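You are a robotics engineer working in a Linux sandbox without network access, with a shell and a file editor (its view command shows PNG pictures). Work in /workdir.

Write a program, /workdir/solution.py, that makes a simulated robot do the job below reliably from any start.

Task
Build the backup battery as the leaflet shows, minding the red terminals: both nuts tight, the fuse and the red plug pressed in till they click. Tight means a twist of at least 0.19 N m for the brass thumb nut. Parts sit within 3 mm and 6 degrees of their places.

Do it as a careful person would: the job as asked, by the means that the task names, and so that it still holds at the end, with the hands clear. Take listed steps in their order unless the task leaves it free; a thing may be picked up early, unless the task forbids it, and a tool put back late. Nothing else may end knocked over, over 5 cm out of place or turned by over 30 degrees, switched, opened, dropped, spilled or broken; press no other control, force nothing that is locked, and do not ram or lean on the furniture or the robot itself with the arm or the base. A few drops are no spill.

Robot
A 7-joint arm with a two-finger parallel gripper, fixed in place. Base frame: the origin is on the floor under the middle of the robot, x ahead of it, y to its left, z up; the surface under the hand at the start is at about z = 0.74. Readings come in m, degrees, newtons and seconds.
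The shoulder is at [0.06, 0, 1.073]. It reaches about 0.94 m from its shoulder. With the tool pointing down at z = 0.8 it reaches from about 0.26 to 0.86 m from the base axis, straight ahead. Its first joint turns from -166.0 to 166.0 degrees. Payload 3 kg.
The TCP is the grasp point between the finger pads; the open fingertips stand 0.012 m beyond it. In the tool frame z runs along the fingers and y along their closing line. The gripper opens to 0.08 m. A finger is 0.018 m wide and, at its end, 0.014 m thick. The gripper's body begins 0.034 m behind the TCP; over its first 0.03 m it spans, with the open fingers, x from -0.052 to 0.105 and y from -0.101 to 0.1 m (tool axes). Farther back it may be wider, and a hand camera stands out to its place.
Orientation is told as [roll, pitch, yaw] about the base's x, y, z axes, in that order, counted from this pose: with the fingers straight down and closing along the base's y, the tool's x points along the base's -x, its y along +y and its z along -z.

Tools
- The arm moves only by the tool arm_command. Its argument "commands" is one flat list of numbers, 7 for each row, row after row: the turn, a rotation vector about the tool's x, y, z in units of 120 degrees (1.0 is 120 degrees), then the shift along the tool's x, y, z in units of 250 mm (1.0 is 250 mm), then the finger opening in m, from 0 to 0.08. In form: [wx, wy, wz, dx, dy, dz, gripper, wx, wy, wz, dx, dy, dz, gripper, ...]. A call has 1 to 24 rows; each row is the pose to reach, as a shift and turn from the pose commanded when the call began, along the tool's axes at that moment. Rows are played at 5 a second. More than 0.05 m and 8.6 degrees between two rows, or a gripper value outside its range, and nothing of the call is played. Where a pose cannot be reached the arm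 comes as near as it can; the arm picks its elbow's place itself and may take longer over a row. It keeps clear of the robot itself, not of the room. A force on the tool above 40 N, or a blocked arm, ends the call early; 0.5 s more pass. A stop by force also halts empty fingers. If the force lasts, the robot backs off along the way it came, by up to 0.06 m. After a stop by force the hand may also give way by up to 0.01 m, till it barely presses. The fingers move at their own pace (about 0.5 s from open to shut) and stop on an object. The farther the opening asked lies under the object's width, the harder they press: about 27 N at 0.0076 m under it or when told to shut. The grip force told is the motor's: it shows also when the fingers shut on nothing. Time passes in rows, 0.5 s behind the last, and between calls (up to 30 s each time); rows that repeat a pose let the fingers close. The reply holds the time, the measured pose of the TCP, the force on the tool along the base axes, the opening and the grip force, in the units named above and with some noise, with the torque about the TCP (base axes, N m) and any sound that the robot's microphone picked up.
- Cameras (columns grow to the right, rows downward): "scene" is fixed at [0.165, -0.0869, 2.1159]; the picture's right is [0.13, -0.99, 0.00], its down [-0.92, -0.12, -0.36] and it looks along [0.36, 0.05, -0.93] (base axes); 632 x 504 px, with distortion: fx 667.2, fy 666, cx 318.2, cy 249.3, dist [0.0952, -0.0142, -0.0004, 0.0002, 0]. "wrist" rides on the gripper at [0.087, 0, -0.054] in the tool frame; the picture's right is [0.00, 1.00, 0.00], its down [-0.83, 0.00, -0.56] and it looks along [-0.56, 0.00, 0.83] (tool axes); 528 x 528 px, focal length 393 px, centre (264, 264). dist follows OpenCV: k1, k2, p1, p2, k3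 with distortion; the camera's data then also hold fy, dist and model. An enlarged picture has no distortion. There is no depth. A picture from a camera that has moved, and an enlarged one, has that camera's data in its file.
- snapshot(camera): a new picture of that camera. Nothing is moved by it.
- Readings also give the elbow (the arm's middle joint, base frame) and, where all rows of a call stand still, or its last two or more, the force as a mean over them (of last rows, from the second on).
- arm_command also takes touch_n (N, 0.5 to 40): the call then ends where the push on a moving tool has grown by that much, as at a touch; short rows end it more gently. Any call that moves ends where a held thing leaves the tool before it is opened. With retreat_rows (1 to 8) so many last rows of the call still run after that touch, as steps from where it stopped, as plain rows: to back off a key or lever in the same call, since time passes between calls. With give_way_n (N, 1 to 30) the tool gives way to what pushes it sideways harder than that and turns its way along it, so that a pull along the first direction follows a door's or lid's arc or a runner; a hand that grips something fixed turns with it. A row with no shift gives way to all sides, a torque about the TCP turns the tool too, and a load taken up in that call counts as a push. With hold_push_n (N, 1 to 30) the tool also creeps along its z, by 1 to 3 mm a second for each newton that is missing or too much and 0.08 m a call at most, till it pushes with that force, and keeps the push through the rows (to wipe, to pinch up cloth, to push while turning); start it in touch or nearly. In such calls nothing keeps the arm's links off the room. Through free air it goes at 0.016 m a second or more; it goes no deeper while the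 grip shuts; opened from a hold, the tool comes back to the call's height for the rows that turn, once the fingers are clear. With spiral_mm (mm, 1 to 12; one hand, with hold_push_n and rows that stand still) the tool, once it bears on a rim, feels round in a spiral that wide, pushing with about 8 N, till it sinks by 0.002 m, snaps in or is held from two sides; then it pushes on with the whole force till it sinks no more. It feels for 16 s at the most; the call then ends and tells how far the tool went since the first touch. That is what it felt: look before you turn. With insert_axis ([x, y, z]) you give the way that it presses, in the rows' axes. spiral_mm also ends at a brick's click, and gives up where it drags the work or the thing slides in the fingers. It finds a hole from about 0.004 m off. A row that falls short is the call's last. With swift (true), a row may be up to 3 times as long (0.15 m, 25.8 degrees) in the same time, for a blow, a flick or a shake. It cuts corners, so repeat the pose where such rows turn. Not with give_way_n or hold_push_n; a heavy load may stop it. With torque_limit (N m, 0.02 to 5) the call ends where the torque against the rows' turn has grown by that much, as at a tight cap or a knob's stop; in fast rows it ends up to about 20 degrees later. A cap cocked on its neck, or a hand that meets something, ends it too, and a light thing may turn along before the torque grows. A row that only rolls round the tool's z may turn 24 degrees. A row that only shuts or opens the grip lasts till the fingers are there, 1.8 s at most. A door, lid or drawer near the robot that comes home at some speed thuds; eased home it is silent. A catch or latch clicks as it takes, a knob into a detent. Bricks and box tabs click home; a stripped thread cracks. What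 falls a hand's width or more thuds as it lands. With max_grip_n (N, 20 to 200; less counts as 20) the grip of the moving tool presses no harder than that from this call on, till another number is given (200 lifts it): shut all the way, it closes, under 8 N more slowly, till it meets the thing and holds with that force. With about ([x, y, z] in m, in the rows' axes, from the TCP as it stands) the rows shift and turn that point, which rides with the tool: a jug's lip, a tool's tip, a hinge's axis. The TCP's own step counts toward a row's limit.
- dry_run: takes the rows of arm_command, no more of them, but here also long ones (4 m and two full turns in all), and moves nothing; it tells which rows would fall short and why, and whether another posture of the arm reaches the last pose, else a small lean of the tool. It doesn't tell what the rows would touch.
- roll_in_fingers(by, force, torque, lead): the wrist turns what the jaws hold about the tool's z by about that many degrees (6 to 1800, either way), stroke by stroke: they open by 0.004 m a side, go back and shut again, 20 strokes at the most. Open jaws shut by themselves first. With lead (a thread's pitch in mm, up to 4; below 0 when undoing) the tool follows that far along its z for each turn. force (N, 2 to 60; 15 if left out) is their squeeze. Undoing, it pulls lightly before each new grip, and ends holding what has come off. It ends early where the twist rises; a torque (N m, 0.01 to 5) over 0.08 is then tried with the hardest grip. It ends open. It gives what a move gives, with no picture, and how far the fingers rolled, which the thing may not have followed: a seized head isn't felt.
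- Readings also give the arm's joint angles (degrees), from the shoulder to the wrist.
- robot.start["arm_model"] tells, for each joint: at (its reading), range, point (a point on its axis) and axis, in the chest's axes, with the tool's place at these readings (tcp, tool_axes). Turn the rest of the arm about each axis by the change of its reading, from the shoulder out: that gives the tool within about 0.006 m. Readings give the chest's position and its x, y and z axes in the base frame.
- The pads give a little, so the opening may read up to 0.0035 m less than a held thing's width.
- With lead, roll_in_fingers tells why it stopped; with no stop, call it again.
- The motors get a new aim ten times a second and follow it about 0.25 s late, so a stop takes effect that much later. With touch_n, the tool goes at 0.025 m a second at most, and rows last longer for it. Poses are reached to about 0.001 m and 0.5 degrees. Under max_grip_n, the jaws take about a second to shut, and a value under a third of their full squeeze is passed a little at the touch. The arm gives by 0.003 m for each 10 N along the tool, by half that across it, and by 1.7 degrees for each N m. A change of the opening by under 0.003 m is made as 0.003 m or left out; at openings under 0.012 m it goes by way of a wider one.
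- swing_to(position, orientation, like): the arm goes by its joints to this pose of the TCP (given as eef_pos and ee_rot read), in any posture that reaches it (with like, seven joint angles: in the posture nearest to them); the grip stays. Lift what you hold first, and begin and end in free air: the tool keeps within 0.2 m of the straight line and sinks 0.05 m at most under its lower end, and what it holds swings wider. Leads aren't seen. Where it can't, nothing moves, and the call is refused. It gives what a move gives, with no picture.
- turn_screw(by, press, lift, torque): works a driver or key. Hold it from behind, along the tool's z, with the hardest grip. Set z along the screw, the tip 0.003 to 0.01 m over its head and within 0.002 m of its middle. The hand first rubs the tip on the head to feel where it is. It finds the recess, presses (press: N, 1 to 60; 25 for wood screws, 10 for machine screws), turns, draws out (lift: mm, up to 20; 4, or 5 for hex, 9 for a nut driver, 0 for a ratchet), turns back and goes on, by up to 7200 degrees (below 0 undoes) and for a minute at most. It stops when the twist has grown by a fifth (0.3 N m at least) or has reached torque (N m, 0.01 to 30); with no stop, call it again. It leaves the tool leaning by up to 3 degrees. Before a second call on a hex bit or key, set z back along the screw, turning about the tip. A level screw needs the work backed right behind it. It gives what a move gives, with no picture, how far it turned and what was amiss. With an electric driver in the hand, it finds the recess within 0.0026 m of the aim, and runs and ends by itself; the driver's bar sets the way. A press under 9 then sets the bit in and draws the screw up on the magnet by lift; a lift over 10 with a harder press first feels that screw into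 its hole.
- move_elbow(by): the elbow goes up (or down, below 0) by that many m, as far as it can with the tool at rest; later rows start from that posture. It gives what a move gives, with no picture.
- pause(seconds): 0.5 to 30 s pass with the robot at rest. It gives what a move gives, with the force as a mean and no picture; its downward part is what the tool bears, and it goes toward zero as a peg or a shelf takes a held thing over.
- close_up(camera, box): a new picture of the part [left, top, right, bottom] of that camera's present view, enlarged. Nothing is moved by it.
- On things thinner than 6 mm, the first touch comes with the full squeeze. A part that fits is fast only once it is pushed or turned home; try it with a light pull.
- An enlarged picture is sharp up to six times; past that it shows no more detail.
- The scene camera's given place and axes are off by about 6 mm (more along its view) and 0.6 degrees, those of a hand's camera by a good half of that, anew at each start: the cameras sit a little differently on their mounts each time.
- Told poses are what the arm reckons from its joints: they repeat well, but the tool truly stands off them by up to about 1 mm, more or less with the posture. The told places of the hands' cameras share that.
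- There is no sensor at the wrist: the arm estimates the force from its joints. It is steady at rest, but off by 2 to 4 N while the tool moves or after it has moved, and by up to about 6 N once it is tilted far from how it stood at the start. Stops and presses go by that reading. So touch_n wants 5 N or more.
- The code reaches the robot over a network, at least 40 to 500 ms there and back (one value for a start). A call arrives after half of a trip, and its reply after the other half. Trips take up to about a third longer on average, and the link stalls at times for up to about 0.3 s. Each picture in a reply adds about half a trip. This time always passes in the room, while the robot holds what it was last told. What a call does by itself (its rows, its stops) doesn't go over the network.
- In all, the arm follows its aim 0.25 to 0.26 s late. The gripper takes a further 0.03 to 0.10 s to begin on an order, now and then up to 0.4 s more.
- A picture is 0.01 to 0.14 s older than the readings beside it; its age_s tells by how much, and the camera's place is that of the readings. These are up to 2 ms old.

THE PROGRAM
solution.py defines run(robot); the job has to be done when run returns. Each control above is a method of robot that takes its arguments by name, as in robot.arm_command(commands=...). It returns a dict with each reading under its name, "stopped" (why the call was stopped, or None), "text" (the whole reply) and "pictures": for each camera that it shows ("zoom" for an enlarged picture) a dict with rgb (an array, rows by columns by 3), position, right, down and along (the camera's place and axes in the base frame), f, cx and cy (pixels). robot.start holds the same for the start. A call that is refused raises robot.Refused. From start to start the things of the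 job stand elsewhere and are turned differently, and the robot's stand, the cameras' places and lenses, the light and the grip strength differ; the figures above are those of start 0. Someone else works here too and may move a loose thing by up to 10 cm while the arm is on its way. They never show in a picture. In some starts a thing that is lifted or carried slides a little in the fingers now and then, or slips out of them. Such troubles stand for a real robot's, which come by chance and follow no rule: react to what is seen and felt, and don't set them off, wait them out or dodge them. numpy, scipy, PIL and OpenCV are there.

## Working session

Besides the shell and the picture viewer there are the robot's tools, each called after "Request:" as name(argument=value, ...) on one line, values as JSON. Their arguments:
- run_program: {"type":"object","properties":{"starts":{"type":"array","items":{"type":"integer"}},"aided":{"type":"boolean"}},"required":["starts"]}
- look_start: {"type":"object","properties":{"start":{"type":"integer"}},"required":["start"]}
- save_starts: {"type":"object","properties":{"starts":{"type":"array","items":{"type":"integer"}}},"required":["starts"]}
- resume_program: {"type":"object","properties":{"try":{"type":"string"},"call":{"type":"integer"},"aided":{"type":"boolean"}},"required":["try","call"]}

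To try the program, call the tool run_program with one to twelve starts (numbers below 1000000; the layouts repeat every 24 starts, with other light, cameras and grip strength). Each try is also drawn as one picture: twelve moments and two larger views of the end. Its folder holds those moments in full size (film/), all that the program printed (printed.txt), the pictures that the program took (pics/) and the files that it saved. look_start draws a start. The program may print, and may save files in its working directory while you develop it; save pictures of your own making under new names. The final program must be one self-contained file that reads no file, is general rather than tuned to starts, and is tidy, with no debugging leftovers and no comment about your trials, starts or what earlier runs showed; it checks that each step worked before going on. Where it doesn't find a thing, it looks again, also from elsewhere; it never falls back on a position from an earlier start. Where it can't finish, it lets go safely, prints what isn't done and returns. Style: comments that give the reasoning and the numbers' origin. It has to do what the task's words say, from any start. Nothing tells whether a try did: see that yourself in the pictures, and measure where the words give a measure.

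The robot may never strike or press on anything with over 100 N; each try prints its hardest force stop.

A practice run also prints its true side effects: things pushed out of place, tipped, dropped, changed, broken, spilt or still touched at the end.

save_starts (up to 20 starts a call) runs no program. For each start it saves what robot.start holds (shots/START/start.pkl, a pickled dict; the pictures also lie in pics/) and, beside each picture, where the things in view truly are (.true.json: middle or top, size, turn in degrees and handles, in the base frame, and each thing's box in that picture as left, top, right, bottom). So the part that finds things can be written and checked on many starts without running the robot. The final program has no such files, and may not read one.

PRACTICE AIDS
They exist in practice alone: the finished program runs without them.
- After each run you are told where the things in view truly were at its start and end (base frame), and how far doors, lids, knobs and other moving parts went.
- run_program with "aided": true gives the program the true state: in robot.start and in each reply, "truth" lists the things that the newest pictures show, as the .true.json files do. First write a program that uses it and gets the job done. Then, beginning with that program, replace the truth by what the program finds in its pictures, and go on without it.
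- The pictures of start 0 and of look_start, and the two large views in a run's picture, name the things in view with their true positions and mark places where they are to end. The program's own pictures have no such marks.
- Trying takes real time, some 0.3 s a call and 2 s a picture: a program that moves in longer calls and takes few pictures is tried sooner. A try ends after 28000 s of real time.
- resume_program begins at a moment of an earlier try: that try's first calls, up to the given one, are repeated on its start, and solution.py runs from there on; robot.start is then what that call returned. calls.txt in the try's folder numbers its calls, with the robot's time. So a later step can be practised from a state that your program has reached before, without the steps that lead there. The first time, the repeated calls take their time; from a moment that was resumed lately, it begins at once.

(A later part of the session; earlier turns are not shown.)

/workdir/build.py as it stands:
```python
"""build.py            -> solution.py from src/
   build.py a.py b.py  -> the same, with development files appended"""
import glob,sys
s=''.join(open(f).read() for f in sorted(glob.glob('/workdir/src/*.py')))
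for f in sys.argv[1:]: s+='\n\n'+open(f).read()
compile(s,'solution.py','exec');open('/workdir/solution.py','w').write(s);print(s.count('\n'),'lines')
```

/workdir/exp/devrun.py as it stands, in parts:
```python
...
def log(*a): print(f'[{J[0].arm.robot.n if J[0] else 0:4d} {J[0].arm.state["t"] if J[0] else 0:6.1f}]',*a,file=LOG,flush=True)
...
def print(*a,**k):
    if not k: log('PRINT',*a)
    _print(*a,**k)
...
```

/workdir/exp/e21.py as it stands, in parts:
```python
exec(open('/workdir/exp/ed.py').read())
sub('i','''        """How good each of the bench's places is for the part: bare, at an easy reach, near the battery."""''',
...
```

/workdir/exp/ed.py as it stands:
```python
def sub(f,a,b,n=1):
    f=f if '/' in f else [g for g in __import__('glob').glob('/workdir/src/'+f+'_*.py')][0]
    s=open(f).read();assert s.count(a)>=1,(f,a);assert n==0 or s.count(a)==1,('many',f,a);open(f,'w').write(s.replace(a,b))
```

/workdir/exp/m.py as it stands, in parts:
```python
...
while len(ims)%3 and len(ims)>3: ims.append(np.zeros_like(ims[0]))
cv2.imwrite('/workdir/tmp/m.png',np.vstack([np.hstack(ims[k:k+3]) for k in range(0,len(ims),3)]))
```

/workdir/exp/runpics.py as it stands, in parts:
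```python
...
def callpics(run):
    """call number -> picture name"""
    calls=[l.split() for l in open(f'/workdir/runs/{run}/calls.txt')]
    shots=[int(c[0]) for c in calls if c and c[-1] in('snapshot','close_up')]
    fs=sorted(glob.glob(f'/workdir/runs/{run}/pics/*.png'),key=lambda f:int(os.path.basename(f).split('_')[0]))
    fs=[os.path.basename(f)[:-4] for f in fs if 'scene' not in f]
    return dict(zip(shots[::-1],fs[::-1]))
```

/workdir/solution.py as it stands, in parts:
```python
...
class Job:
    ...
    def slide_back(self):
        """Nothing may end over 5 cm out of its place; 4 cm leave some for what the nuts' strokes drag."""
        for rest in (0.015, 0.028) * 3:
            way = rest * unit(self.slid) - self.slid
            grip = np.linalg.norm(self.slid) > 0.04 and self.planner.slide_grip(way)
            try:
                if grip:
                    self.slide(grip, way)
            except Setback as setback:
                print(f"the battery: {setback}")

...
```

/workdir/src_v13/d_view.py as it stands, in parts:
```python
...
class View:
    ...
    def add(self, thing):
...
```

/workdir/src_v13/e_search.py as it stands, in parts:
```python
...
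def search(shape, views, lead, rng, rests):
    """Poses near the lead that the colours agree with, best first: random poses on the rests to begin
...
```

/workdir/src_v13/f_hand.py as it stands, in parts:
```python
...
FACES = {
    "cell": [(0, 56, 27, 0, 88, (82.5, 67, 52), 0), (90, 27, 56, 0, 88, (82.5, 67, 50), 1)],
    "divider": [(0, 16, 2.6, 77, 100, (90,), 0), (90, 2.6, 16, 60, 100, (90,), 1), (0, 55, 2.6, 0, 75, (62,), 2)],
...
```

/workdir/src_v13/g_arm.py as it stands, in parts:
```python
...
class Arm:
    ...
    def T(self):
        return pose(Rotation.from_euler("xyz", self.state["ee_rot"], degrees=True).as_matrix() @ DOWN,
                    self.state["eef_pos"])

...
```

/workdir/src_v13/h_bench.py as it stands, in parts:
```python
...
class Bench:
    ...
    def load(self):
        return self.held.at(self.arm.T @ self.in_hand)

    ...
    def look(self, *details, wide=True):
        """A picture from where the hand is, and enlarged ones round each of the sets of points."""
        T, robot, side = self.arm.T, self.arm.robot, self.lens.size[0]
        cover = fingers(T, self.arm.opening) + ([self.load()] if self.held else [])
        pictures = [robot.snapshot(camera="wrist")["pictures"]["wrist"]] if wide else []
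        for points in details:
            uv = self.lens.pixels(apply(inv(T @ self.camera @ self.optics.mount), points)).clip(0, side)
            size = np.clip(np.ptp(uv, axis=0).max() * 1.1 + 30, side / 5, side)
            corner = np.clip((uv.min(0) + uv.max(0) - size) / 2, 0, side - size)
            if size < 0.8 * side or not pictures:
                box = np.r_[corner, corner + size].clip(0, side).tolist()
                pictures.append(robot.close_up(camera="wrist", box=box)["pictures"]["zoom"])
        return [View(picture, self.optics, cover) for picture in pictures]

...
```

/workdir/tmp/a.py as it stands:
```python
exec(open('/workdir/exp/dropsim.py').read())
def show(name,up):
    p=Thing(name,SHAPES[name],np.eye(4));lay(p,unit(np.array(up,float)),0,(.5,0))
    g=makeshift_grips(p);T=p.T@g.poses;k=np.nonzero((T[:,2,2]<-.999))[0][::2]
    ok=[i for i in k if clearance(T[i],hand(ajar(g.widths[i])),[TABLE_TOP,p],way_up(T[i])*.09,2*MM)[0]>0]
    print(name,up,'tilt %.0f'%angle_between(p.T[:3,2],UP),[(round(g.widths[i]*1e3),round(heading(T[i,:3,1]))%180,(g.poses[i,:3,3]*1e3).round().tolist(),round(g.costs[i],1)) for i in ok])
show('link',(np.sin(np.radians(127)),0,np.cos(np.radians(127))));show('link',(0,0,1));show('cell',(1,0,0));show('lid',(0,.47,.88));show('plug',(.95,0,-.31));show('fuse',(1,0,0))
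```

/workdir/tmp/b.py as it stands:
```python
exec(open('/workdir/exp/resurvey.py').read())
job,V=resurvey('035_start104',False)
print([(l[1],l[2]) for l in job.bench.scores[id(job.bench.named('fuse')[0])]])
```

```bash
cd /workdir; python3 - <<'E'
import json,glob,collections
for f in sorted(glob.glob('runs/047*/spikes.txt')):
    R=[json.loads(l) for l in open(f)]
    print(f,len(R),sum(r[2] for r in R),' bad opening',sum(abs(r[4]-.056)>.002 for r in R))
    for r in R:
        if r[3]: print('  ',r[0],r[1],r[3][:80],r[4],r[5])
E
for s in 63 64 65 66; do grep -E "plan cell|VERIFY cell" runs/047_start$s/log.txt | cut -c1-120; done | head -40
```

```text
runs/047_start24/spikes.txt 256 2043  bad opening 0
   81.59 -18 stopped in row 9: the force on the tool passed its limit at 40 N (the readings a 0.0578 [[0.19, 0.08, -0.71], [0.19, 0.05, 0.1]]
runs/047_start56/spikes.txt 148 1181  bad opening 2
   82.1 18 stopped in row 15: the force on the tool passed its limit at 40 N (the readings  0.0659 [[0.12, -0.38, -0.12], [0.49, 0.17, 0.3]]
[  45   73.7] plan cell 1 at [ 0.78 -0.22  0.79] w 56.0 tcp [ 0.58  0.   85.24] lean 12>12 seat cost 0.3 2.4s
[  84  166.6] VERIFY cell 1 True 0.61 0.61
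[  84  166.6] plan cell 3 at [ 0.47 -0.11  0.79] w 56.0 tcp [-0.29  0.   85.28] lean 6>6 seat cost 0.3 1.3s
[ 119  226.7] VERIFY cell 3 True 0.70 0.83
[ 119  226.7] plan cell 2 at [ 0.51 -0.63  0.79] w 56.0 tcp [ 0.   0.  85.3] lean 0>0 seat cost 0.3 0.8s
[ 153  289.4] VERIFY cell 2 True 0.61 0.47
[ 153  289.4] plan cell 4 at [ 0.56 -0.27  0.79] w 56.0 tcp [ 0.58  0.   85.24] lean 12>12 seat cost 0.3 0.5s
[ 191  353.2] VERIFY cell 4 True 0.65 0.62
[  45   54.5] plan cell 1 at [0.71 0.33 0.79] w 56.0 tcp [ 0.58  0.   85.24] lean 12>12 seat cost 0.3 3.7s
[  84  130.8] VERIFY cell 1 True 0.58 0.59
[  84  130.8] plan cell 3 at [0.58 0.35 0.79] w 56.0 tcp [-0.29  0.   85.28] lean 6>6 seat cost 0.3 1.0s
[ 119  180.3] VERIFY cell 3 True 0.54 0.56
[ 119  180.3] plan cell 2 at [0.51 0.04 0.79] w 56.0 tcp [-0.29  0.   85.28] lean 6>6 seat cost 0.3 0.8s
[ 158  236.7] VERIFY cell 2 True 0.58 0.72
[ 158  236.7] plan cell 4 at [0.45 0.12 0.79] w 56.0 tcp [ 0.58  0.   85.24] lean 12>12 seat cost 0.3 0.5s
[ 198  292.8] VERIFY cell 4 True 0.53 0.76
[  45   52.6] plan cell 1 at [ 0.6  -0.2   0.79] w 56.0 tcp [ 0.58  0.   85.24] lean 12>12 seat cost 0.3 1.4s
[  80  128.7] VERIFY cell 1 True 0.56 0.75
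[  80  128.7] plan cell 3 at [ 0.5  -0.11  0.79] w 56.0 tcp [-0.29  0.   85.28] lean 6>6 seat cost 0.3 1.0s
[ 105  163.2] plan cell 3 at [ 0.55 -0.52  0.79] w 56.0 tcp [-0.29  0.   85.28] lean 6>6 seat cost 0.3 1.0s
[ 143  211.3] VERIFY cell 3 True 0.60 0.77
[ 143  211.3] plan cell 2 at [ 0.36 -0.2   0.79] w 56.0 tcp [-0.58  0.   85.24] lean 12>12 seat cost 0.3 0.6s
[ 176  255.0] VERIFY cell 2 True 0.50 0.59
[ 176  255.0] plan cell 4 at [ 0.39 -0.08  0.75] w 56.0 tcp [ 8.04  0.   78.92] lean 24>24 table [ 0.52 -0.08  0.75] til
[ 203  306.2] plan cell 4 at [ 0.55 -0.12  0.75] w 56.0 tcp [ 6.54  0.   72.89] lean 42>48 table [ 0.55 -0.12  0.74] til
[ 229  349.9] plan cell 4 at [ 0.55 -0.12  0.79] w 56.0 tcp [ 0.58  0.   85.24] lean 12>12 seat cost 0.3 0.5s
[ 268  399.7] VERIFY cell 4 True 0.56 0.63
[  45   53.3] plan cell 1 at [0.48 0.56 0.79] w 56.0 tcp [ 0.58  0.   85.24] lean 12>12 seat cost 0.3 4.9s
[  78  121.1] VERIFY cell 1 True 0.61 0.76
[  78  121.1] plan cell 3 at [0.43 0.77 0.79] w 27.0 tcp [ 0.    0.87 85.16] lean 18>18 table [0.16 0.59 0.74] tilt 0>0 
[ 105  168.8] plan cell 3 at [0.16 0.59 0.79] w 56.0 tcp [-0.29  0.   85.28] lean 6>6 seat cost 0.3 1.1s
[ 139  211.4] VERIFY cell 3 True 0.61 0.72
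[ 139  211.4] plan cell 2 at [0.3  0.84 0.79] w 27.0 tcp [ 0.    1.14 85.06] lean 24>24 table [0.16 0.59 0.74] tilt 0>0 
[ 165  252.7] plan cell 2 at [0.16 0.59 0.79] w 56.0 tcp [-0.29  0.   85.28] lean 6>6 seat cost 0.3 0.8s
[ 203  299.6] VERIFY cell 2 True 0.54 0.63
[ 203  299.6] plan cell 4 at [0.2  0.44 0.79] w 27.0 tcp [ 0.   0.  69.8] lean 0>0 table [0.18 0.56 0.74] tilt 0>0 cost 
[ 229  337.9] plan cell 4 at [0.18 0.56 0.79] w 56.0 tcp [ 0.58  0.   85.24] lean 12>12 seat cost 0.3 0.5s
[ 262  381.1] VERIFY cell 4 True 0.58 0.52
```

```bash
cd /workdir && cat > exp/slidestat.py <<'E'
import glob,re,numpy as np,collections
out=collections.defaultdict(list);N=collections.Counter()
for f in sorted(glob.glob('/workdir/runs/*/log.txt')):
    run=f.split('/')[-2]
    if run[:3] in('033','036','044','046') or run<'031': continue
    name=None;tot=0
    def flush():
        if name: N[name]+=1
        if name and abs(tot)>2.5: out[name].append(round(tot))
    for l in open(f,errors='ignore'):
        m=re.search(r' plan (.*?) at .* w (\S+).*lean (\d+)>(\d+)',l)
        if m:
            flush();name=[n for n in('cell','divider','link','lid','nut','fuse','plug') if n in m[1]][0] if int(m[3])<25 else None;tot=0
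        m=re.search(r'  load (\S+) \[(.*?)\]mm',l)
        if m and name and float(m[1])>.35: tot+=float(m[2].split()[2])
    flush()
for k in out: print(k,N[k],sorted(out[k]))
E
python3 exp/slidestat.py
```

```text
divider 197 [-18, -16, -16, -14, -7, -4, -3, -3, 3, 3, 3, 3, 3]
link 216 [-6, -5, -4, -4, -3, -3]
plug 51 [-4, -3, -3, -3, 4, 4, 4, 4, 4, 4, 4, 4, 5, 5, 5]
fuse 67 [-4, -3, -3]
cell 317 [-24, -24, -24, -23, -19, -11, -7, -4]
lid 62 [-10]
```

```bash
cd /workdir && sed -i 's/(82.5, 67, 52)/(83, 67, 52)/; s/(82.5, 67, 50)/(83, 67, 50)/' src/f_hand.py && grep -n '"cell": \[' src/f_hand.py; grep -E "  load \S+ \[.* -(1[0-9]|2[0-9])\.[0-9]* *\]mm.*g 0.05" -A4 runs/0[34]*/log.txt | grep -v 033_ | cut -d/ -f2- | sed 's/log.txt//' | cut -c1-150 | head -44
```

```text
71:    "cell": [(0, 56, 27, 0, 88, (83, 67, 52), 0), (90, 27, 56, 0, 88, (83, 67, 50), 1)],
039_start147/:[  60  112.7]   load 0.73 [  0.17  -0.56 -10.38]mm [ 0.06 -0.07 -0.02]deg g 0.0558 43.1
039_start147/-[  65  119.3]   load 0.65 [ 0.49 -0.11 -0.54]mm [-0.12  0.21  0.  ]deg g 0.0558 43.0
039_start147/-[  65  119.3]   battery 0.49 [ 0.17 -0.06  0.08]mm [ 0.02  0.09 -0.06]deg
039_start147/-[  68  127.4]   load 0.65 [-0.29  0.02  0.42]mm [-0.01 -0.11  0.01]deg g 0.0558 43.7
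039_start147/-[  68  127.4]   battery 0.55 [-0.28 -0.07 -0.21]mm [-0.03  0.07  0.03]deg
--
041_start36/:[ 100  162.7]   load 0.66 [ -1.89   0.55 -19.56]mm [0.27 0.27 0.81]deg g 0.0524 25.2
041_start36/-[ 105  168.8]   load 0.50 [-0.08 -1.26 -0.75]mm [-0.   -0.4   0.01]deg g 0.0524 26.1
041_start36/-[ 105  168.8]   recover fuse [0.57 0.48 0.74] shows (np.float64(-0.3006599091785078), np.float64(1.4364750078852677))
041_start36/-[ 114  181.7]   found [0.58 0.49 0.79] [0.56 0.42] lift 39.5 tilt 79
041_start36/-[ 114  181.7] PRINT cell 3: a fuse lies 0.044 m from where it was
```

```bash
cd /workdir && cat > exp/e22.py <<'E'
exec(open('/workdir/exp/ed.py').read())
sub('j','''        except Setback as setback:
            print(f"Given up: {setback}.")''','''        except (Setback, LookupError, ValueError) as trouble:  # the last two: a fit or a plan with nothing to go on
            print(f"Given up: {trouble}.")''')
E
python3 exp/e22.py; python3 build.py; rm -rf src_v14; cp -r src src_v14
awk 'length>120{print FILENAME": "FNR": "length}' solution.py; python3 -m pyflakes solution.py 2>&1 | head; grep -nE "open\(|pickle|truth|/workdir|TODO|debug|time\.|import " solution.py | head -30; grep -niE "#.*\b(trial|trials|runs?|tries|earlier|layout|seed|starts?)\b" solution.py | cut -c1-170; sed -n 1,32p solution.py
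```

```text
2583 lines
python3.13: No module named pyflakes
9:import copy
10:import itertools
11:from contextlib import contextmanager
12:from functools import cached_property
14:import cv2
15:import numpy as np
16:from scipy import ndimage
17:from scipy.spatial import ConvexHull, KDTree
18:from scipy.spatial.transform import Rotation
1933:    def seat_open(self, part, seat):
1938:        return any(map(self.within_grasp, parts)) and self.seat_open(parts[0], seat)
2382:        push = planner.seat_open(parts[0], seat) and planner.shoving(parts)
450:# middle of its foot and stands as in the finished battery: x runs along the frame, to the right
1476:        for lead in best[:6] + best[:2] * 4:  # the search goes by chance, so the best leads get more tries
2123:        arm.roll([0] * 2, [min(arm.asked, ajar(width - 2 * MM))] * 2)  # with little run-up the pads meet it gently
"""Builds the backup battery as its leaflet shows: four cells, three dividers, three links, the lid,
two thumb nuts, the fuse and the plug.

Every thing on the table has a model of boxes and pegs. The hand camera finds it by its colours, and
its edges give its pose to about half a millimetre, on the table, in the fingers and in its seat. For each
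part the planner picks a grip that has room at both ends of the way, or else a chain of grips with
put-downs between them. Whatever goes amiss raises a Setback, upon which things are looked at anew.
"""
import copy
import itertools
from contextlib import contextmanager
from functools import cached_property

import cv2
import numpy as np
from scipy import ndimage
from scipy.spatial import ConvexHull, KDTree
from scipy.spatial.transform import Rotation

MM = 0.001
TABLE = 0.74
UP = np.array([0.0, 0.0, 1.0])
DOWN = np.diag([-1.0, 1.0, -1.0])  # the tool's axes at roll = pitch = yaw = 0


# ---------------------------------------------------------------- poses

def unit(v):
    v = np.asarray(v, float)
    return v / np.maximum(np.linalg.norm(v, axis=-1, keepdims=True), 1e-12)
```

Request:
run_program(starts=[211,212,214,215,206,200])

```text
start 211: the program ran to its end; ended at 1714 s after 955 calls; force stops 1, the hardest at 40 N; side effects: none; picture: runs/048_start211/film.png
truly, at the start (base frame, m): battery frame middle [0.673, 0.005, 0.821], turned -96.0 degrees; blue battery cell middle [0.56, 0.115, 0.79], turned 76.0 degrees; blue battery cell middle [0.459, 0.294, 0.79], turned -83.0 degrees; blue battery cell middle [0.801, 0.075, 0.79], turned -152.0 degrees; blue battery cell middle [0.757, 0.347, 0.79], turned 99.0 degrees; green cell divider middle [0.707, 0.281, 0.796], turned -115.0 degrees; orange cell link middle [0.46, 0.041, 0.753], turned 179.0 degrees; green cell divider middle [0.689, 0.242, 0.796], turned -115.0 degrees; orange cell link middle [0.346, -0.237, 0.753], turned -83.0 degrees; green cell divider middle [0.673, 0.208, 0.796], turned -115.0 degrees; orange cell link middle [0.462, -0.276, 0.753], turned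 -137.0 degrees; black battery lid middle [0.749, -0.309, 0.781], turned 91.0 degrees; brass thumb nut middle [0.372, -0.227, 0.748], turned 69.0 degrees; brass thumb nut middle [0.498, -0.017, 0.748], turned -171.0 degrees; yellow fuse middle [0.641, -0.392, 0.744], turned -56.0 degrees; red isolator plug middle [0.781, -0.093, 0.749], turned 124.0 degrees
truly, at the end (base frame, m): battery frame middle [0.661, 0.006, 0.821], turned -97.0 degrees; blue battery cell middle [0.654, -0.039, 0.799], turned 82.0 degrees; blue battery cell middle [0.666, 0.051, 0.799], turned -97.0 degrees; black battery lid middle [0.66, 0.005, 0.878], turned -98.0 degrees; brass thumb nut middle [0.652, -0.062, 0.893], turned -10.0 degrees; brass thumb nut middle [0.669, 0.074, 0.893], turned -55.0 degrees; yellow fuse middle [0.666, 0.041, 0.903], turned 82.0 degrees; red isolator plug middle [0.656, -0.03, 0.906], turned -98.0 degrees; link board middle [0.58, -0.16, 0.747], turned -90.0 degrees; lid rest middle [0.703, -0.233, 0.756], turned -85.0 degrees; fuse block middle [0.615, -0.27, 0.748], turned -90.0 degrees; divider rack middle [0.689, 0.243, 0.755], turned -115.0 degrees; backup battery leaflet middle [0.986, 0.131, 0.873], turned -83.0 degrees
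the left nut: a stroke was stopped: stopped in row 8: the force on the tool passed its limit at 40 N (the readings are from after the stop); the commanded pose is now the measured one
The battery is built.

start 212: the program ran to its end; ended at 1563 s after 1033 calls; force stops 0; side effects: none; picture: runs/048_start212/film.png
truly, at the start (base frame, m): battery frame middle [0.453, 0.066, 0.821], turned 49.0 degrees; blue battery cell middle [0.66, 0.042, 0.79], turned 88.0 degrees; blue battery cell middle [0.542, 0.34, 0.79], turned -67.0 degrees; blue battery cell middle [0.79, 0.094, 0.79], turned -170.0 degrees; blue battery cell middle [0.749, 0.268, 0.79], turned -149.0 degrees; green cell divider middle [0.618, 0.277, 0.796], turned -86.0 degrees; orange cell link middle [0.633, 0.12, 0.753], turned 25.0 degrees; green cell divider middle [0.621, 0.235, 0.796], turned -86.0 degrees; orange cell link middle [0.625, -0.029, 0.753], turned -8.0 degrees; green cell divider middle [0.623, 0.197, 0.796], turned -86.0 degrees; orange cell link middle [0.485, -0.22, 0.753], turned -115.0 degrees; black battery lid middle [0.931, -0.134, 0.764], turned 152.0 degrees; brass thumb nut middle [0.706, -0.093, 0.748], turned -67.0 degrees; brass thumb nut middle [0.733, -0.317, 0.748], turned 69.0 degrees; yellow fuse middle [0.745, -0.019, 0.744], turned 58.0 degrees; red isolator plug middle [0.622, -0.362, 0.749], turned 79.0 degrees
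truly, at the end (base frame, m): battery frame middle [0.452, 0.067, 0.821], turned 48.0 degrees; black battery lid middle [0.453, 0.067, 0.878], turned 48.0 degrees; brass thumb nut middle [0.498, 0.119, 0.893], turned -160.0 degrees; brass thumb nut middle [0.406, 0.016, 0.893], turned -141.0 degrees; yellow fuse middle [0.43, 0.04, 0.903], turned 48.0 degrees; red isolator plug middle [0.477, 0.094, 0.906], turned -131.0 degrees; divider rack middle [0.62, 0.236, 0.755], turned -86.0 degrees; link board middle [0.58, -0.16, 0.747], turned -90.0 degrees
cell 4: the cell slipped out of the fingers
the left nut: the nut isn't where it was
the plug: the plug slipped out of the fingers
The battery is built.

start 214: the program ran to its end; ended at 1338 s after 985 calls; force stops 0; side effects: none; picture: runs/048_start214/film.png
truly, at the start (base frame, m): battery frame middle [0.69, 0.232, 0.821], turned -150.0 degrees; blue battery cell middle [0.71, 0.568, 0.79], turned -78.0 degrees; blue battery cell middle [0.447, 0.168, 0.79], turned -76.0 degrees; blue battery cell middle [0.44, 0.632, 0.79], turned 19.0 degrees; blue battery cell middle [0.537, 0.359, 0.79], turned -86.0 degrees; green cell divider middle [0.715, 0.46, 0.796], turned -77.0 degrees; orange cell link middle [0.493, 0.084, 0.753], turned -27.0 degrees; green cell divider middle [0.725, 0.418, 0.796], turned -77.0 degrees; orange cell link middle [0.44, 0.313, 0.753], turned 99.0 degrees; green cell divider middle [0.734, 0.382, 0.796], turned -77.0 degrees; orange cell link middle [0.536, -0.122, 0.763], turned 19.0 degrees; black battery lid middle [0.362, -0.065, 0.764], turned -87.0 degrees; brass thumb nut middle [0.734, 0.092, 0.748], turned -56.0 degrees; brass thumb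 nut middle [0.544, 0.129, 0.748], turned 97.0 degrees; yellow fuse middle [0.494, -0.192, 0.744], turned 42.0 degrees; red isolator plug middle [0.715, -0.172, 0.749], turned 56.0 degrees
truly, at the end (base frame, m): battery frame middle [0.69, 0.232, 0.821], turned -150.0 degrees; black battery lid middle [0.69, 0.232, 0.878], turned -151.0 degrees; brass thumb nut middle [0.631, 0.198, 0.893], turned -137.0 degrees; brass thumb nut middle [0.75, 0.266, 0.893], turned 102.0 degrees; yellow fuse middle [0.721, 0.25, 0.903], turned -151.0 degrees; red isolator plug middle [0.658, 0.214, 0.906], turned -151.0 degrees; link board middle [0.58, 0.04, 0.747], turned -90.0 degrees; divider rack middle [0.725, 0.42, 0.755], turned -77.0 degrees; lid rest middle [0.715, -0.025, 0.756], turned -90.0 degrees; backup battery leaflet middle [0.966, 0.45, 0.873], turned -78.0 degrees; fuse block middle [0.568, -0.104, 0.748], turned -73.0 degrees
the fuse: the fuse slipped out of the fingers
The battery is built.

start 215: the program ran to its end; ended at 1424 s after 899 calls; force stops 0; side effects: none; picture: runs/048_start215/film.png
truly, at the start (base frame, m): battery frame middle [0.631, 0.017, 0.821], turned -96.0 degrees; blue battery cell middle [0.739, 0.014, 0.79], turned -129.0 degrees; blue battery cell middle [0.466, 0.152, 0.79], turned -1.0 degrees; blue battery cell middle [0.44, 0.072, 0.79], turned -83.0 degrees; blue battery cell middle [0.382, 0.312, 0.79], turned -124.0 degrees; green cell divider middle [0.609, 0.266, 0.796], turned -95.0 degrees; orange cell link middle [0.472, -0.142, 0.753], turned -12.0 degrees; green cell divider middle [0.606, 0.223, 0.796], turned -95.0 degrees; orange cell link middle [0.483, 0.012, 0.753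], turned -37.0 degrees; green cell divider middle [0.603, 0.186, 0.796], turned -95.0 degrees; orange cell link middle [0.624, -0.38, 0.753], turned 128.0 degrees; black battery lid middle [0.794, -0.249, 0.777], turned -114.0 degrees; brass thumb nut middle [0.454, -0.166, 0.748], turned 83.0 degrees; brass thumb nut middle [0.444, -0.32, 0.748], turned -177.0 degrees; yellow fuse middle [0.764, -0.049, 0.744], turned 0.0 degrees; red isolator plug middle [0.507, -0.32, 0.749], turned -101.0 degrees
truly, at the end (base frame, m): battery frame middle [0.628, 0.017, 0.821], turned -96.0 degrees; blue battery cell middle [0.634, 0.062, 0.799], turned -96.0 degrees; blue battery cell middle [0.63, 0.032, 0.799], turned 84.0 degrees; black battery lid middle [0.628, 0.016, 0.878], turned -97.0 degrees; brass thumb nut middle [0.621, -0.052, 0.893], turned 124.0 degrees; brass thumb nut middle [0.636, 0.085, 0.893], turned -161.0 degrees; yellow fuse middle [0.633, 0.051, 0.903], turned -98.0 degrees; red isolator plug middle [0.624, -0.02, 0.906], turned -96.0 degrees; link board middle [0.58, -0.16, 0.747], turned -90.0 degrees; divider rack middle [0.606, 0.225, 0.755], turned -95.0 degrees; backup battery leaflet middle [0.955, 0.104, 0.873], turned -90.0 degrees
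The battery is built.

start 206: the program ran to its end; ended at 1662 s after 1129 calls; force stops 0; side effects: none; picture: runs/048_start206/film.png
truly, at the start (base frame, m): battery frame middle [0.378, 0.441, 0.821], turned -132.0 degrees; blue battery cell middle [0.403, 0.747, 0.79], turned -41.0 degrees; blue battery cell middle [0.431, 0.609, 0.79], turned -18.0 degrees; blue battery cell middle [0.189, 0.695, 0.79], turned 104.0 degrees; blue battery cell middle [0.203, 0.496, 0.79], turned -57.0 degrees; green cell divider middle [0.256, 0.583, 0.796], turned -55.0 degrees; orange cell link middle [0.604, 0.35, 0.769], turned -47.0 degrees; green cell divider middle [0.28, 0.549, 0.796], turned -55.0 degrees; orange cell link middle [0.595, 0.581, 0.753], turned 176.0 degrees; green cell divider middle [0.302, 0.518, 0.796], turned -55.0 degrees; orange cell link middle [0.245, 0.465, 0.753], turned -144.0 degrees; black battery lid middle [0.771, 0.411, 0.769], turned 25.0 degrees; brass thumb nut middle [0.759, 0.206, 0.748], turned -64.0 degrees; brass thumb nut middle [0.523, 0.275, 0.748], turned -82.0 degrees; yellow fuse middle [0.646, 0.529, 0.744], turned -136.0 degrees; red isolator plug middle [0.551, 0.209, 0.749], turned -164.0 degrees
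truly, at the end (base frame, m): battery frame middle [0.374, 0.444, 0.821], turned -133.0 degrees; blue battery cell middle [0.343, 0.411, 0.799], turned 47.0 degrees; blue battery cell middle [0.405, 0.478, 0.799], turned -133.0 degrees; blue battery cell middle [0.364, 0.433, 0.799], turned -133.0 degrees; black battery lid middle [0.373, 0.444, 0.878], turned -133.0 degrees; brass thumb nut middle [0.421, 0.495, 0.893], turned -2.0 degrees; brass thumb nut middle [0.328, 0.394, 0.893], turned -77.0 degrees; yellow fuse middle [0.397, 0.471, 0.903], turned 48.0 degrees; red isolator plug middle [0.349, 0.418, 0.906], turned -133.0 degrees; divider rack middle [0.28, 0.55, 0.755], turned -55.0 degrees; link board middle [0.523, 0.368, 0.747], turned -45.0 degrees; fuse block middle [0.571, 0.254, 0.748], turned -64.0 degrees
the right front link: the link seems to have been moved
the right front link: the link isn't where it was
the right front link: the link slipped out of the fingers
the right front link: the link slipped out of the fingers
the lid: the lid slipped out of the fingers
the lid: a plug lies 0.124 m from where it was
the lid: a nut lies 0.026 m from where it was
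the lid: a holder lies 0.082 m from where it was
The battery is built.

start 200: the program ran to its end; ended at 1525 s after 1036 calls; force stops 0; side effects: none; picture: runs/048_start200/film.png
truly, at the start (base frame, m): battery frame middle [0.532, 0.563, 0.821], turned 38.0 degrees; blue battery cell middle [0.548, 0.368, 0.79], turned 125.0 degrees; blue battery cell middle [0.454, 0.315, 0.79], turned 144.0 degrees; blue battery cell middle [0.267, 0.575, 0.79], turned 143.0 degrees; green cell divider middle [0.353, 0.671, 0.796], turned -74.0 degrees; orange cell link middle [0.523, 0.267, 0.757], turned -56.0 degrees; green cell divider middle [0.365, 0.63, 0.796], turned -74.0 degrees; orange cell link middle [0.661, 0.527, 0.753], turned 71.0 degrees; green cell divider middle [0.375, 0.594, 0.796], turned -74.0 degrees; orange cell link middle [0.661, 0.128, 0.753], turned 135.0 degrees; black battery lid middle [0.822, 0.371, 0.769], turned -157.0 degrees; brass thumb nut middle [0.635, 0.475, 0.748], turned 104.0 degrees; brass thumb nut middle [0.877, 0.26, 0.748], turned -134.0 degrees; yellow fuse middle [0.427, 0.434, 0.744], turned 144.0 degrees; red isolator plug middle [0.616, 0.407, 0.749], turned -164.0 degrees; divider rack middle [0.364, 0.632, 0.755], turned -74.0 degrees
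truly, at the end (base frame, m): battery frame middle [0.533, 0.561, 0.821], turned 37.0 degrees; blue battery cell middle [0.57, 0.589, 0.799], turned -143.0 degrees; blue battery cell middle [0.497, 0.534, 0.799], turned 37.0 degrees; blue battery cell middle [0.546, 0.57, 0.799], turned 37.0 degrees; blue battery cell middle [0.521, 0.552, 0.799], turned -143.0 degrees; black battery lid middle [0.535, 0.561, 0.878], turned 37.0 degrees; brass thumb nut middle [0.478, 0.52, 0.893], turned -176.0 degrees; brass thumb nut middle [0.588, 0.603, 0.893], turned -128.0 degrees; yellow fuse middle [0.506, 0.54, 0.903], turned -144.0 degrees; red isolator plug middle [0.563, 0.583, 0.906], turned -143.0 degrees; divider rack middle [0.364, 0.631, 0.755], turned -74.0 degrees; backup battery leaflet middle [0.594, 0.881, 0.873], turned -38.0 degrees; link board middle [0.586, 0.285, 0.747], turned -31.0 degrees; lid rest middle [0.771, 0.359, 0.756], turned -65.0 degrees
cell 3: the cell slipped out of the fingers
The battery is built.
```

```bash
cd /workdir; ls runs/048_start206/film; cat runs/048_start206/printed.txt | head -20; ls runs/048_start206/pics | wc -l; ls runs/048_start206/pics | grep -c wrist
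```

```text
00_0s.png
01_38s.png
02_116s.png
03_166s.png
04_271s.png
05_378s.png
06_584s.png
07_825s.png
08_1019s.png
09_1192s.png
10_1465s.png
11_1662s.png
the right front link: the link seems to have been moved
the right front link: the link isn't where it was
the right front link: the link slipped out of the fingers
the right front link: the link slipped out of the fingers
the lid: the lid slipped out of the fingers
the lid: a plug lies 0.124 m from where it was
the lid: a nut lies 0.026 m from where it was
the lid: a holder lies 0.082 m from where it was
The battery is built.
534
244
```

View /workdir/runs/048_start206/film.png

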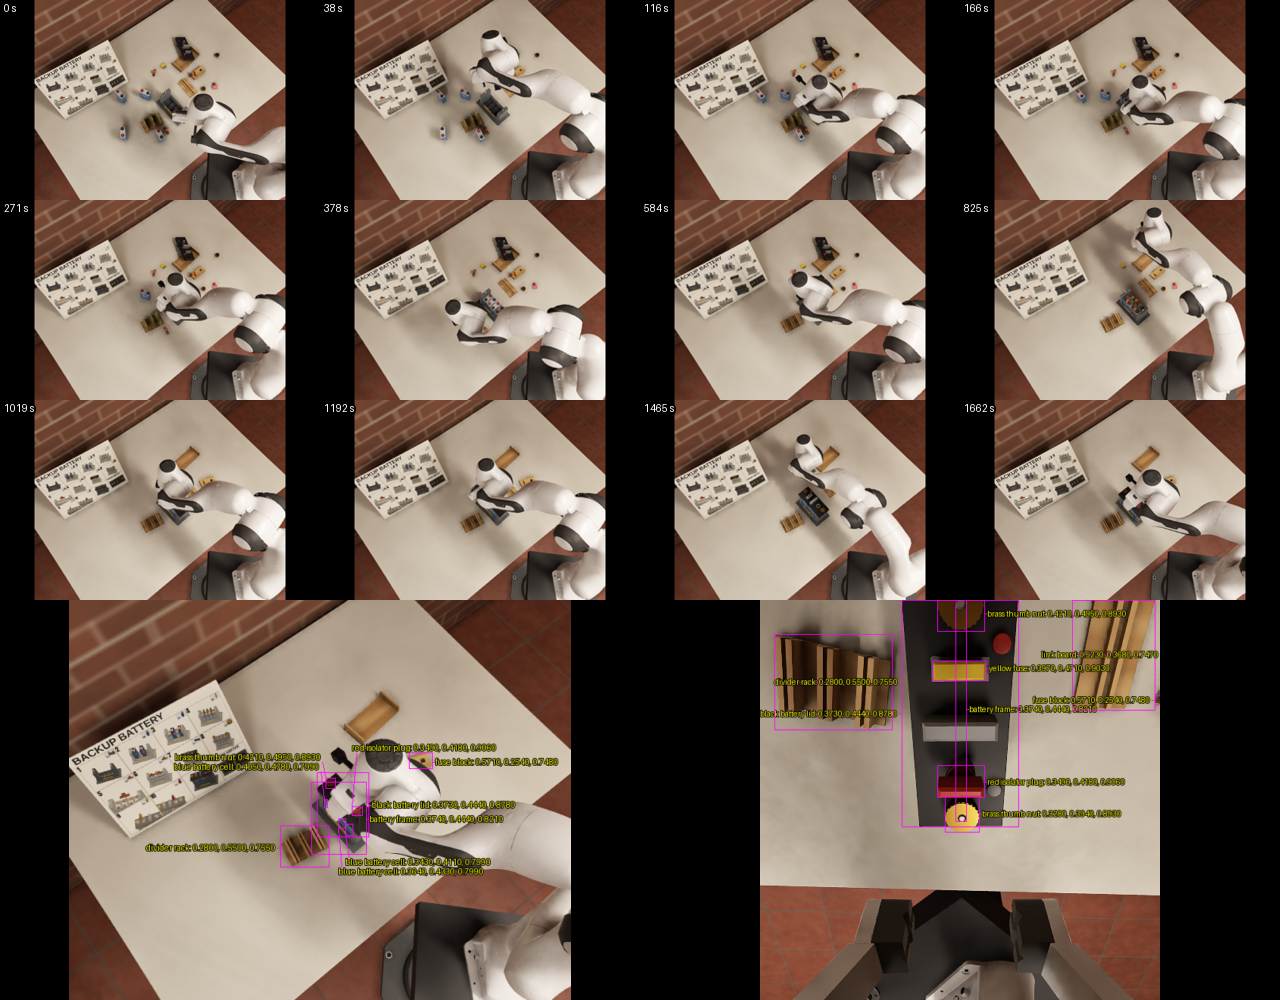

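```bash
cd /workdir && sed -n 36,58p src/c2_parts.py; sed -n 59,67p src/c2_parts.py; cat > exp/pm.py <<'E'
"""pm.py RUN t0 t1 n [wrist|zoom]: montage of a run's own pictures between two robot times"""
import sys,glob,os,cv2,numpy as np
run,t0,t1,n=sys.argv[1],float(sys.argv[2]),float(sys.argv[3]),int(sys.argv[4]);kind=sys.argv[5] if len(sys.argv)>5 else ''
calls=[l.split() for l in open(f'/workdir/runs/{run}/calls.txt')]
shots=[float(c[1]) for c in calls if c and c[-1] in('snapshot','close_up')]
fs=[f for f in sorted(glob.glob(f'/workdir/runs/{run}/pics/*.png'),key=lambda f:int(os.path.basename(f).split('_')[0])) if 'scene' not in f]
P=[(t,f) for t,f in zip(shots[::-1],fs[::-1]) if t0<=t<=t1 and kind in os.path.basename(f)][::-1];P=[P[int(k)] for k in np.linspace(0,len(P)-1,min(n,len(P)))]
ims=[]
for t,f in P:
    im=cv2.resize(cv2.imread(f),(300,300),interpolation=cv2.INTER_AREA);cv2.putText(im,'%.0f %s'%(t,os.path.basename(f)[:4]),(4,16),0,.5,(0,0,255),2);ims.append(im)
while len(ims)%4: ims.append(np.zeros_like(ims[0]))
cv2.imwrite('/workdir/tmp/m.png',np.vstack([np.hstack(ims[k:k+4]) for k in range(0,len(ims),4)]))
E
python3 exp/pm.py 048_start206 815 960 12 wrist
```

```text
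        + [peg(colour, s * 50, 26, 12, LID_TOP, 21.6) for s, colour in zip(SIDES, ("red", "black"))]
        + [peg(colour, s * 1.5 * PITCH, POST_Y, 16, -24, 0) for s, colour in zip(SIDES, ("red", "black"))],
        [hole(s * STUD_X, 0, 7.7, LID_TOP) for s in SIDES]
        + [slot(-SOCKET_X, 0, 4.2, 23.3, FUSE_SEAT), hole(SOCKET_X, 0, 14, PLUG_SEAT)]),
    "nut": Shape([peg("brass", 0, 0, 25, 4, 17), peg("brass", 0, 0, 17.5, 0, 4)],
                 [hole(0, 0, 6.7, 17), hole(0, 0, 6.7, 0, -1)]),
    "fuse": Shape([block("yellow", 0, 0, 9, 29, BLADE, 32.1, top=1),
                   block("steel", 0, 0, 2.7, 22, 0, BLADE, foot=0.9)]),
    "plug": Shape([block("red", 0, 0, 7, 30, 15.8, 37.6, foot=1.4, top=1.4), peg("red", 0, 0, 20, PIN, 15.8),
                   peg("red", 0, 0, 11.8, 0, PIN, foot=1.15)]),
    # The wooden aids: a holder for fuse and plug, the dividers' rack, a rail and a stand.
    "holder": Shape([block("wood", 0, 0, 90, 44, 0, 16)],
                    [slot(-SLOT_X, 0, 6.1, 25, 16), slot(SLOT_X, 0, 13.7, 13.7, 16)]),
    "rack": Shape([block("wood", 0, 0, 120, 72, 0, 6)]
                  + [block("wood", 40 * k + 5 * s, 0, 6, 72, 6, 30) for k in (-1, 0, 1) for s in SIDES]),
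    "rail": Shape([block("wood", 0, 0, 120, 60, 0, 6)] + [block("wood", 0, 7 * s, 120, 6, 6, 14) for s in SIDES]),
    "stand": Shape([block("wood", 0, 0, 170, 80, 0, 6)] + [block("wood", 79 * s, 0, 6, 80, 6, 31.6) for s in SIDES]),
}

STUD = Shape([peg("steel", 0, 0, 5.8, -LID_TOP, STUD_TOP - PILLAR_TOP - LID_TOP, top=1)])  # from the lid's top
STOCK = dict(cell=4, lid=1, divider=3, fuse=1, plug=1, link=3, stand=1, rail=1, holder=1, rack=1, nut=2)
RACK_SLOTS = [shift(40 * MM * k, 0, 6 * MM) for k in (-1, 0, 1)]

# The ways that things may lie: the frame and the aids are never upset; a part lies on one of
# the large faces of its hull, or stands.
STANDING = np.eye(3)[None]
RESTS = dict.fromkeys(("frame", "holder", "rack", "rail", "stand"), STANDING)
RESTS.update({name: np.concatenate([STANDING, shape.rests]) for name, shape in SHAPES.items() if name not in RESTS})
RESTS["nut"] = np.array([np.eye(3), rx(180), rx(90)])

# The turns that leave a part looking and fitting the same.
TWINS = {name: [pose(rz(a)) for a in range(0, 360, step)] for name, step in dict(
```

View /workdir/tmp/m.png

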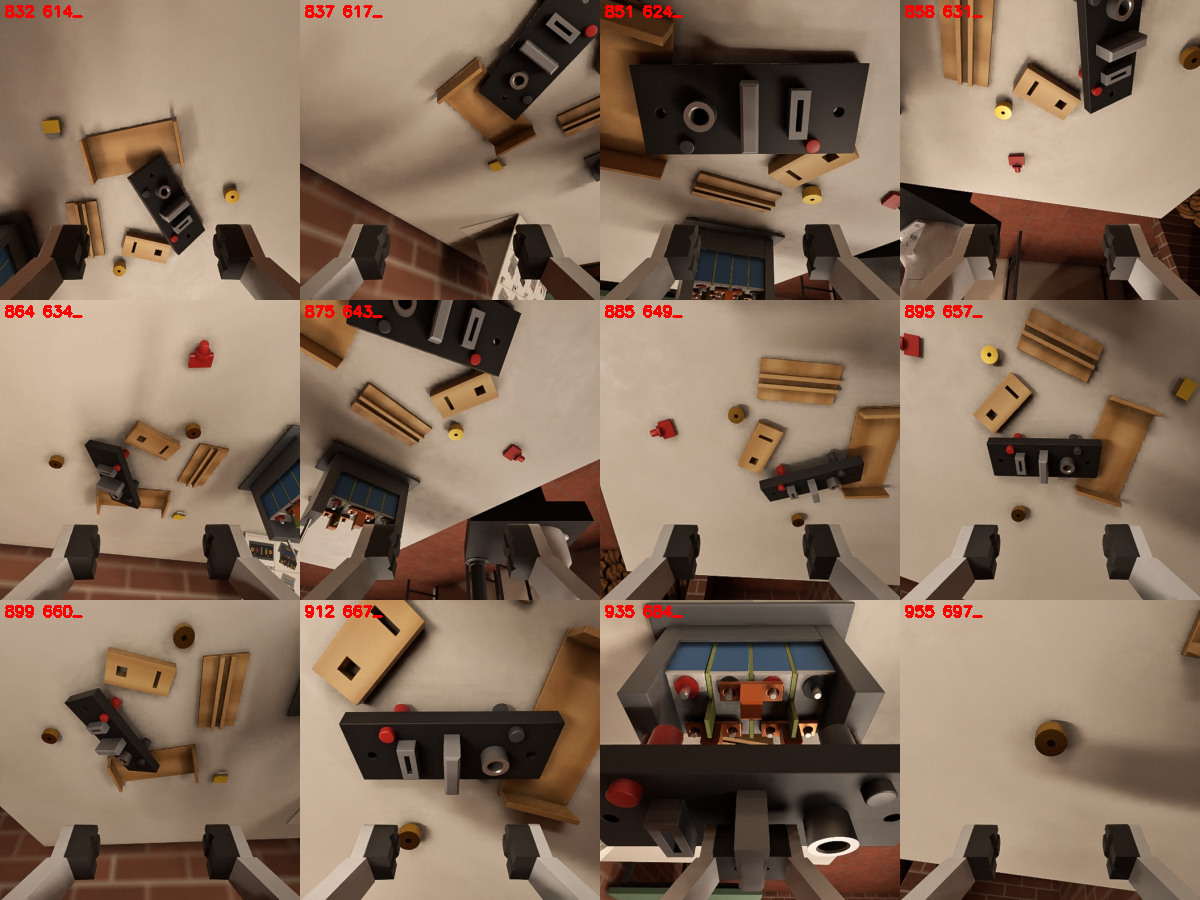

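```bash
cd /workdir; grep -hE "a (rack|rail|stand|holder) (lies|is nowhere)|holder isn't" runs/0[34]*/printed.txt -H | grep -v 033_ | cut -d/ -f2- | sed 's/printed.txt//' | cut -c1-110; ls shots | tr '\n' ' '; python3 - <<'E'
import json,glob,re,numpy as np,collections
N={'divider rack':'rack','link board':'rail','lid rest':'stand','fuse block':'holder'};T=collections.defaultdict(dict)
for f in glob.glob('/workdir/shots/*/**/*.true.json',recursive=True):
    s=int(re.search(r'shots/(\d+)',f)[1]);d=json.load(open(f));d=d if isinstance(d,list) else d.get('things',d)
    for t in d:
        if t['name'] in N: T[s%24][N[t['name']]]=t
print();print(len(T),list(T[0].values())[:1])
n=0
for f in sorted(glob.glob('/workdir/runs/*/log.txt')):
    run=f.split('/')[-2]
    if run<'034' or run[:3] in('036','044','046'): continue
    s=int(run.split('start')[1])%24;seen=set()
    for l in open(f,errors='ignore'):
        m=re.search(r'\]     (rack|rail|stand|holder) +\[(.*?)\] yaw +(\S+)',l)
        if m:
            seen.add(m[1]);t=T[s].get(m[1])
            if not t: continue
            n+=1;p=np.array([float(x) for x in m[2].split()]);e=np.linalg.norm((p-t['middle'])[:2]);a=(float(m[3])-[v for k,v in t.items() if 'turn' in k][0]+90)%180-90
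            if e>.012 or abs(a)>6: print(run,m[1],'%.3f %.0f'%(e,a))
    if seen and len(seen)<4: print(run,'missing',{'rack','rail','stand','holder'}-seen)
print(n)
E
```

```text
031_start29/:cell 2: a rack lies 0.054 m from where it was
035_start107/:cell 4: a rack is nowhere to be seen
037_start13/:cell 2: a rack lies 0.018 m from where it was
047_start65/:the fuse: a holder lies 0.025 m from where it was
048_start206/:the lid: a holder lies 0.082 m from where it was
0 1 10 11 2 3 4 5 6 7 8 9 
0 []
0
```

```bash
cd /workdir && grep -n "FACES\|TWINS\|AIDS" src/*.py | cut -c1-150; grep -n "^class Thing" -A52 src/c1_shape.py; grep -n "^def orient" -A22 src/e_search.py; grep -n "^def between\|^def gap\|^def upright" -A5 src/a_geom.py
```

```text
src/c0_colours.py:7:SURFACES = {
src/c0_colours.py:26:SURFACE_NUMBER = {name: k for k, name in enumerate(SURFACES)}
src/c2_parts.py:67:TWINS = {name: [pose(rz(a)) for a in range(0, 360, step)] for name, step in dict(
src/c2_parts.py:75:    return min((T @ twin for twin in TWINS.get(name, [np.eye(4)])), key=lambda twin: gap(twin, other)[1])
src/d_view.py:51:        """For each of the SURFACES, how much likelier each square is under it than at large: -1 to 1."""
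src/d_view.py:56:        for _, middle, spread, (uv, ul, vl) in SURFACES.values():
src/d_view.py:59:        mixture = np.tensordot([s[0] for s in SURFACES.values()], densities, 1)
src/e_search.py:5:def agreement(shape, poses, views, rivals=1.0, only=SURFACES):
src/f_hand.py:70:FACES = {
src/f_hand.py:100:    for spin, width, breadth, low, high, heights, extra in FACES[name]:
src/h_bench.py:220:            if thing.name in FACES and any(other.depth_of(body) > 3 * MM for other in solid):
src/i_plan.py:121:        self.bench, self.grips = bench, {name: grips_on(name) for name in FACES}
src/i_plan.py:129:                for twin in TWINS[part.name] for stop in stops]
src/i_plan.py:249:            for thing in [thing for thing in bench.things if thing.name in FACES and thing not in bench.built + parts]:
src/i_plan.py:328:        others = [thing for thing in others if thing.lift < 4 * MM or thing.name not in FACES]  # not what rides on it
186:class Thing:
187-    """A shape at a pose."""
188-
189-    def __init__(self, name, shape, T):
190-        self.name, self.shape, self.T = name, shape, T
191-        self.views = []  # those taken of it since it last moved
192-        self.tried = []  # the grips that were tried on it, as tool poses in its axes
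193-
194-    @property
195-    def middle(self):
196-        return apply(self.T, self.shape.centre)
197-
198-    @property
199-    def lift(self):
200-        """The height of its lowest point over the table."""
201-        return float(self.corners[:, 2].min()) - TABLE
202-
203-    @property
204-    def corners(self):
205-        return apply(self.T, self.shape.tips + self.shape.centre)
206-
207-    @property
208-    def surface(self):
209-        """Points all over it, and closely along its edges."""
210-        edges = np.linspace(self.shape.ends[:, 0], self.shape.ends[:, 1], int(self.shape.radius / MM) // 2)
211-        return apply(self.T, np.vstack([edges.reshape(-1, 3), self.shape.patches[0]]))
212-
213-    def depth_of(self, points):
214-        """How far inside it the deepest of the points lies."""
215-        beyond = apply(inv(self.T), points) @ self.shape.normals.T - self.shape.offsets
216-        return -np.maximum.reduceat(beyond, self.shape.first, axis=1).min()
217-
218-    def at(self, T):
219-        return Thing(self.name, self.shape, T)
220-
221-
222-def move_together(things, T):
223-    """Move the things as one piece till the first is at T."""
224-    change = T @ inv(things[0].T)
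225-    for thing in things:
226-        thing.T = change @ thing.T
227-
228-
229-def joined(things, T):
230-    """The things as one shape, in the axes of T."""
231-    return Shape([solid.moved(inv(T) @ thing.T) for thing in things for solid in thing.shape.solids])
26:def orient(thing, views):
27-    """Turn the thing end for end if its marks show better that way. Tells whether they did."""
28-    if thing.name == "nut":  # round as it is, it can be gripped on the level, and straight from the robot's side
29-        facing = UP if abs(thing.T[2, 2]) < 0.9 else thing.middle * (1, 1, 0)
30-        thing.T = thing.T @ pose(rz(heading(facing @ thing.T[:3, :3]) - 90))
31-    ways = thing.T @ pose(np.array([rz(0), rz(180)]))
32-    marks = agreement(thing.shape, ways, views, rivals=0, only=MARKS)[0]
33-    turned = thing.name != "plug" and marks[1] > marks[0]
34-    thing.T = ways[int(turned)]
35-    return turned
36-
37-
38-def nearest_views(views, point, count):
39-    """The views that show the point from nearest by, as far as it is in plain sight."""
40-    def merit(view):
41-        local = apply(inv(view.camera), point + 25 * MM * spiral(12))
42-        return view.lookup(local)[1].mean() ** 2 * view.f / np.linalg.norm(local[0])
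43-    return sorted(views, key=merit, reverse=True)[:count]
44-
45-
46-def leads(shape, views, grid, allowed):
47-    """Places in the grid, best first, where all views that see them show the colour of the shape's first solid."""
48-    votes, voters = np.zeros(grid.shape[:3]), np.full(grid.shape[:3], 0.7)
85:def gap(A, B):
86-    """Distance (m) and angle (degrees) between two poses."""
87-    return (float(np.linalg.norm(A[:3, 3] - B[:3, 3])),
88-            float(np.degrees(np.linalg.norm(rotvec_of(A[:3, :3].T @ B[:3, :3])))))
89-
90-
--
97:def between(A, B, s):
98-    w = rotvec_of(A[:3, :3].T @ B[:3, :3])
99-    return pose(A[:3, :3] @ turn(w * s), A[:3, 3] + (B[:3, 3] - A[:3, 3]) * s)
100-
101-
102-def heading(v):
--
106:def upright(T):
107-    """The pose with its tilt taken out."""
108-    return pose(rz(heading(T[:3, 0])), T[:3, 3])
109-
```

```bash
cd /workdir && find shots/0 -type f | head; f=$(find shots/0 -name "*.true.json" | head -1); python3 -c "
import json;d=json.load(open('$f'));print(type(d),str(d)[:300])"; python3 - <<'E'
import glob,re,numpy as np,collections
D=collections.defaultdict(list)
for f in sorted(glob.glob('/workdir/runs/*/log.txt')):
    run=f.split('/')[-2]
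    if run<'031' or run[:3] in('036','044','046'): continue
    s=int(run.split('start')[1])%24;seen=set()
    for l in open(f,errors='ignore'):
        m=re.search(r'\]     (rack|rail|stand|holder) +\[(.*?)\] yaw +(\S+)',l)
        if m: seen.add(m[1]);D[s,m[1]].append((run,np.array([float(x) for x in m[2].split()]),float(m[3])))
    if seen and len(seen)<4: print(run,'missing',{'rack','rail','stand','holder'}-seen)
n=0
for k,v in D.items():
    if len(v)<2: continue
    P=np.array([x[1] for x in v]);med=np.median(P,0)
    for r,p,a in v:
        n+=1;da=min(abs((a-b[2]+90)%180-90) for b in v if b[0]!=r)
        if np.linalg.norm(p-med)>.015 or da>5: print(k,r,p,med,da)
print(n)
E
```

```text
shots/0/start.pkl
shots/0/pics/000_wrist.true.json
shots/0/pics/000_scene.png
shots/0/pics/000_wrist.json
shots/0/pics/000_scene.json
shots/0/pics/000_scene.true.json
shots/0/pics/000_wrist.png
<class 'dict'> {'time_s': 0.0, 'things': [{'name': 'battery frame', 'centre': [0.643, -0.114, 0.821], 'size': [0.19, 0.1, 0.163], 'yaw': -88.0, 'tilt': 0, 'foot_top_z': [0.74, 0.903], 'box': [237, 288, 435, 463]}, {'name': 'blue battery cell', 'centre': [0.621, 0.326, 0.79], 'size': [0.027, 0.056, 0.101], 'yaw': -
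268
```

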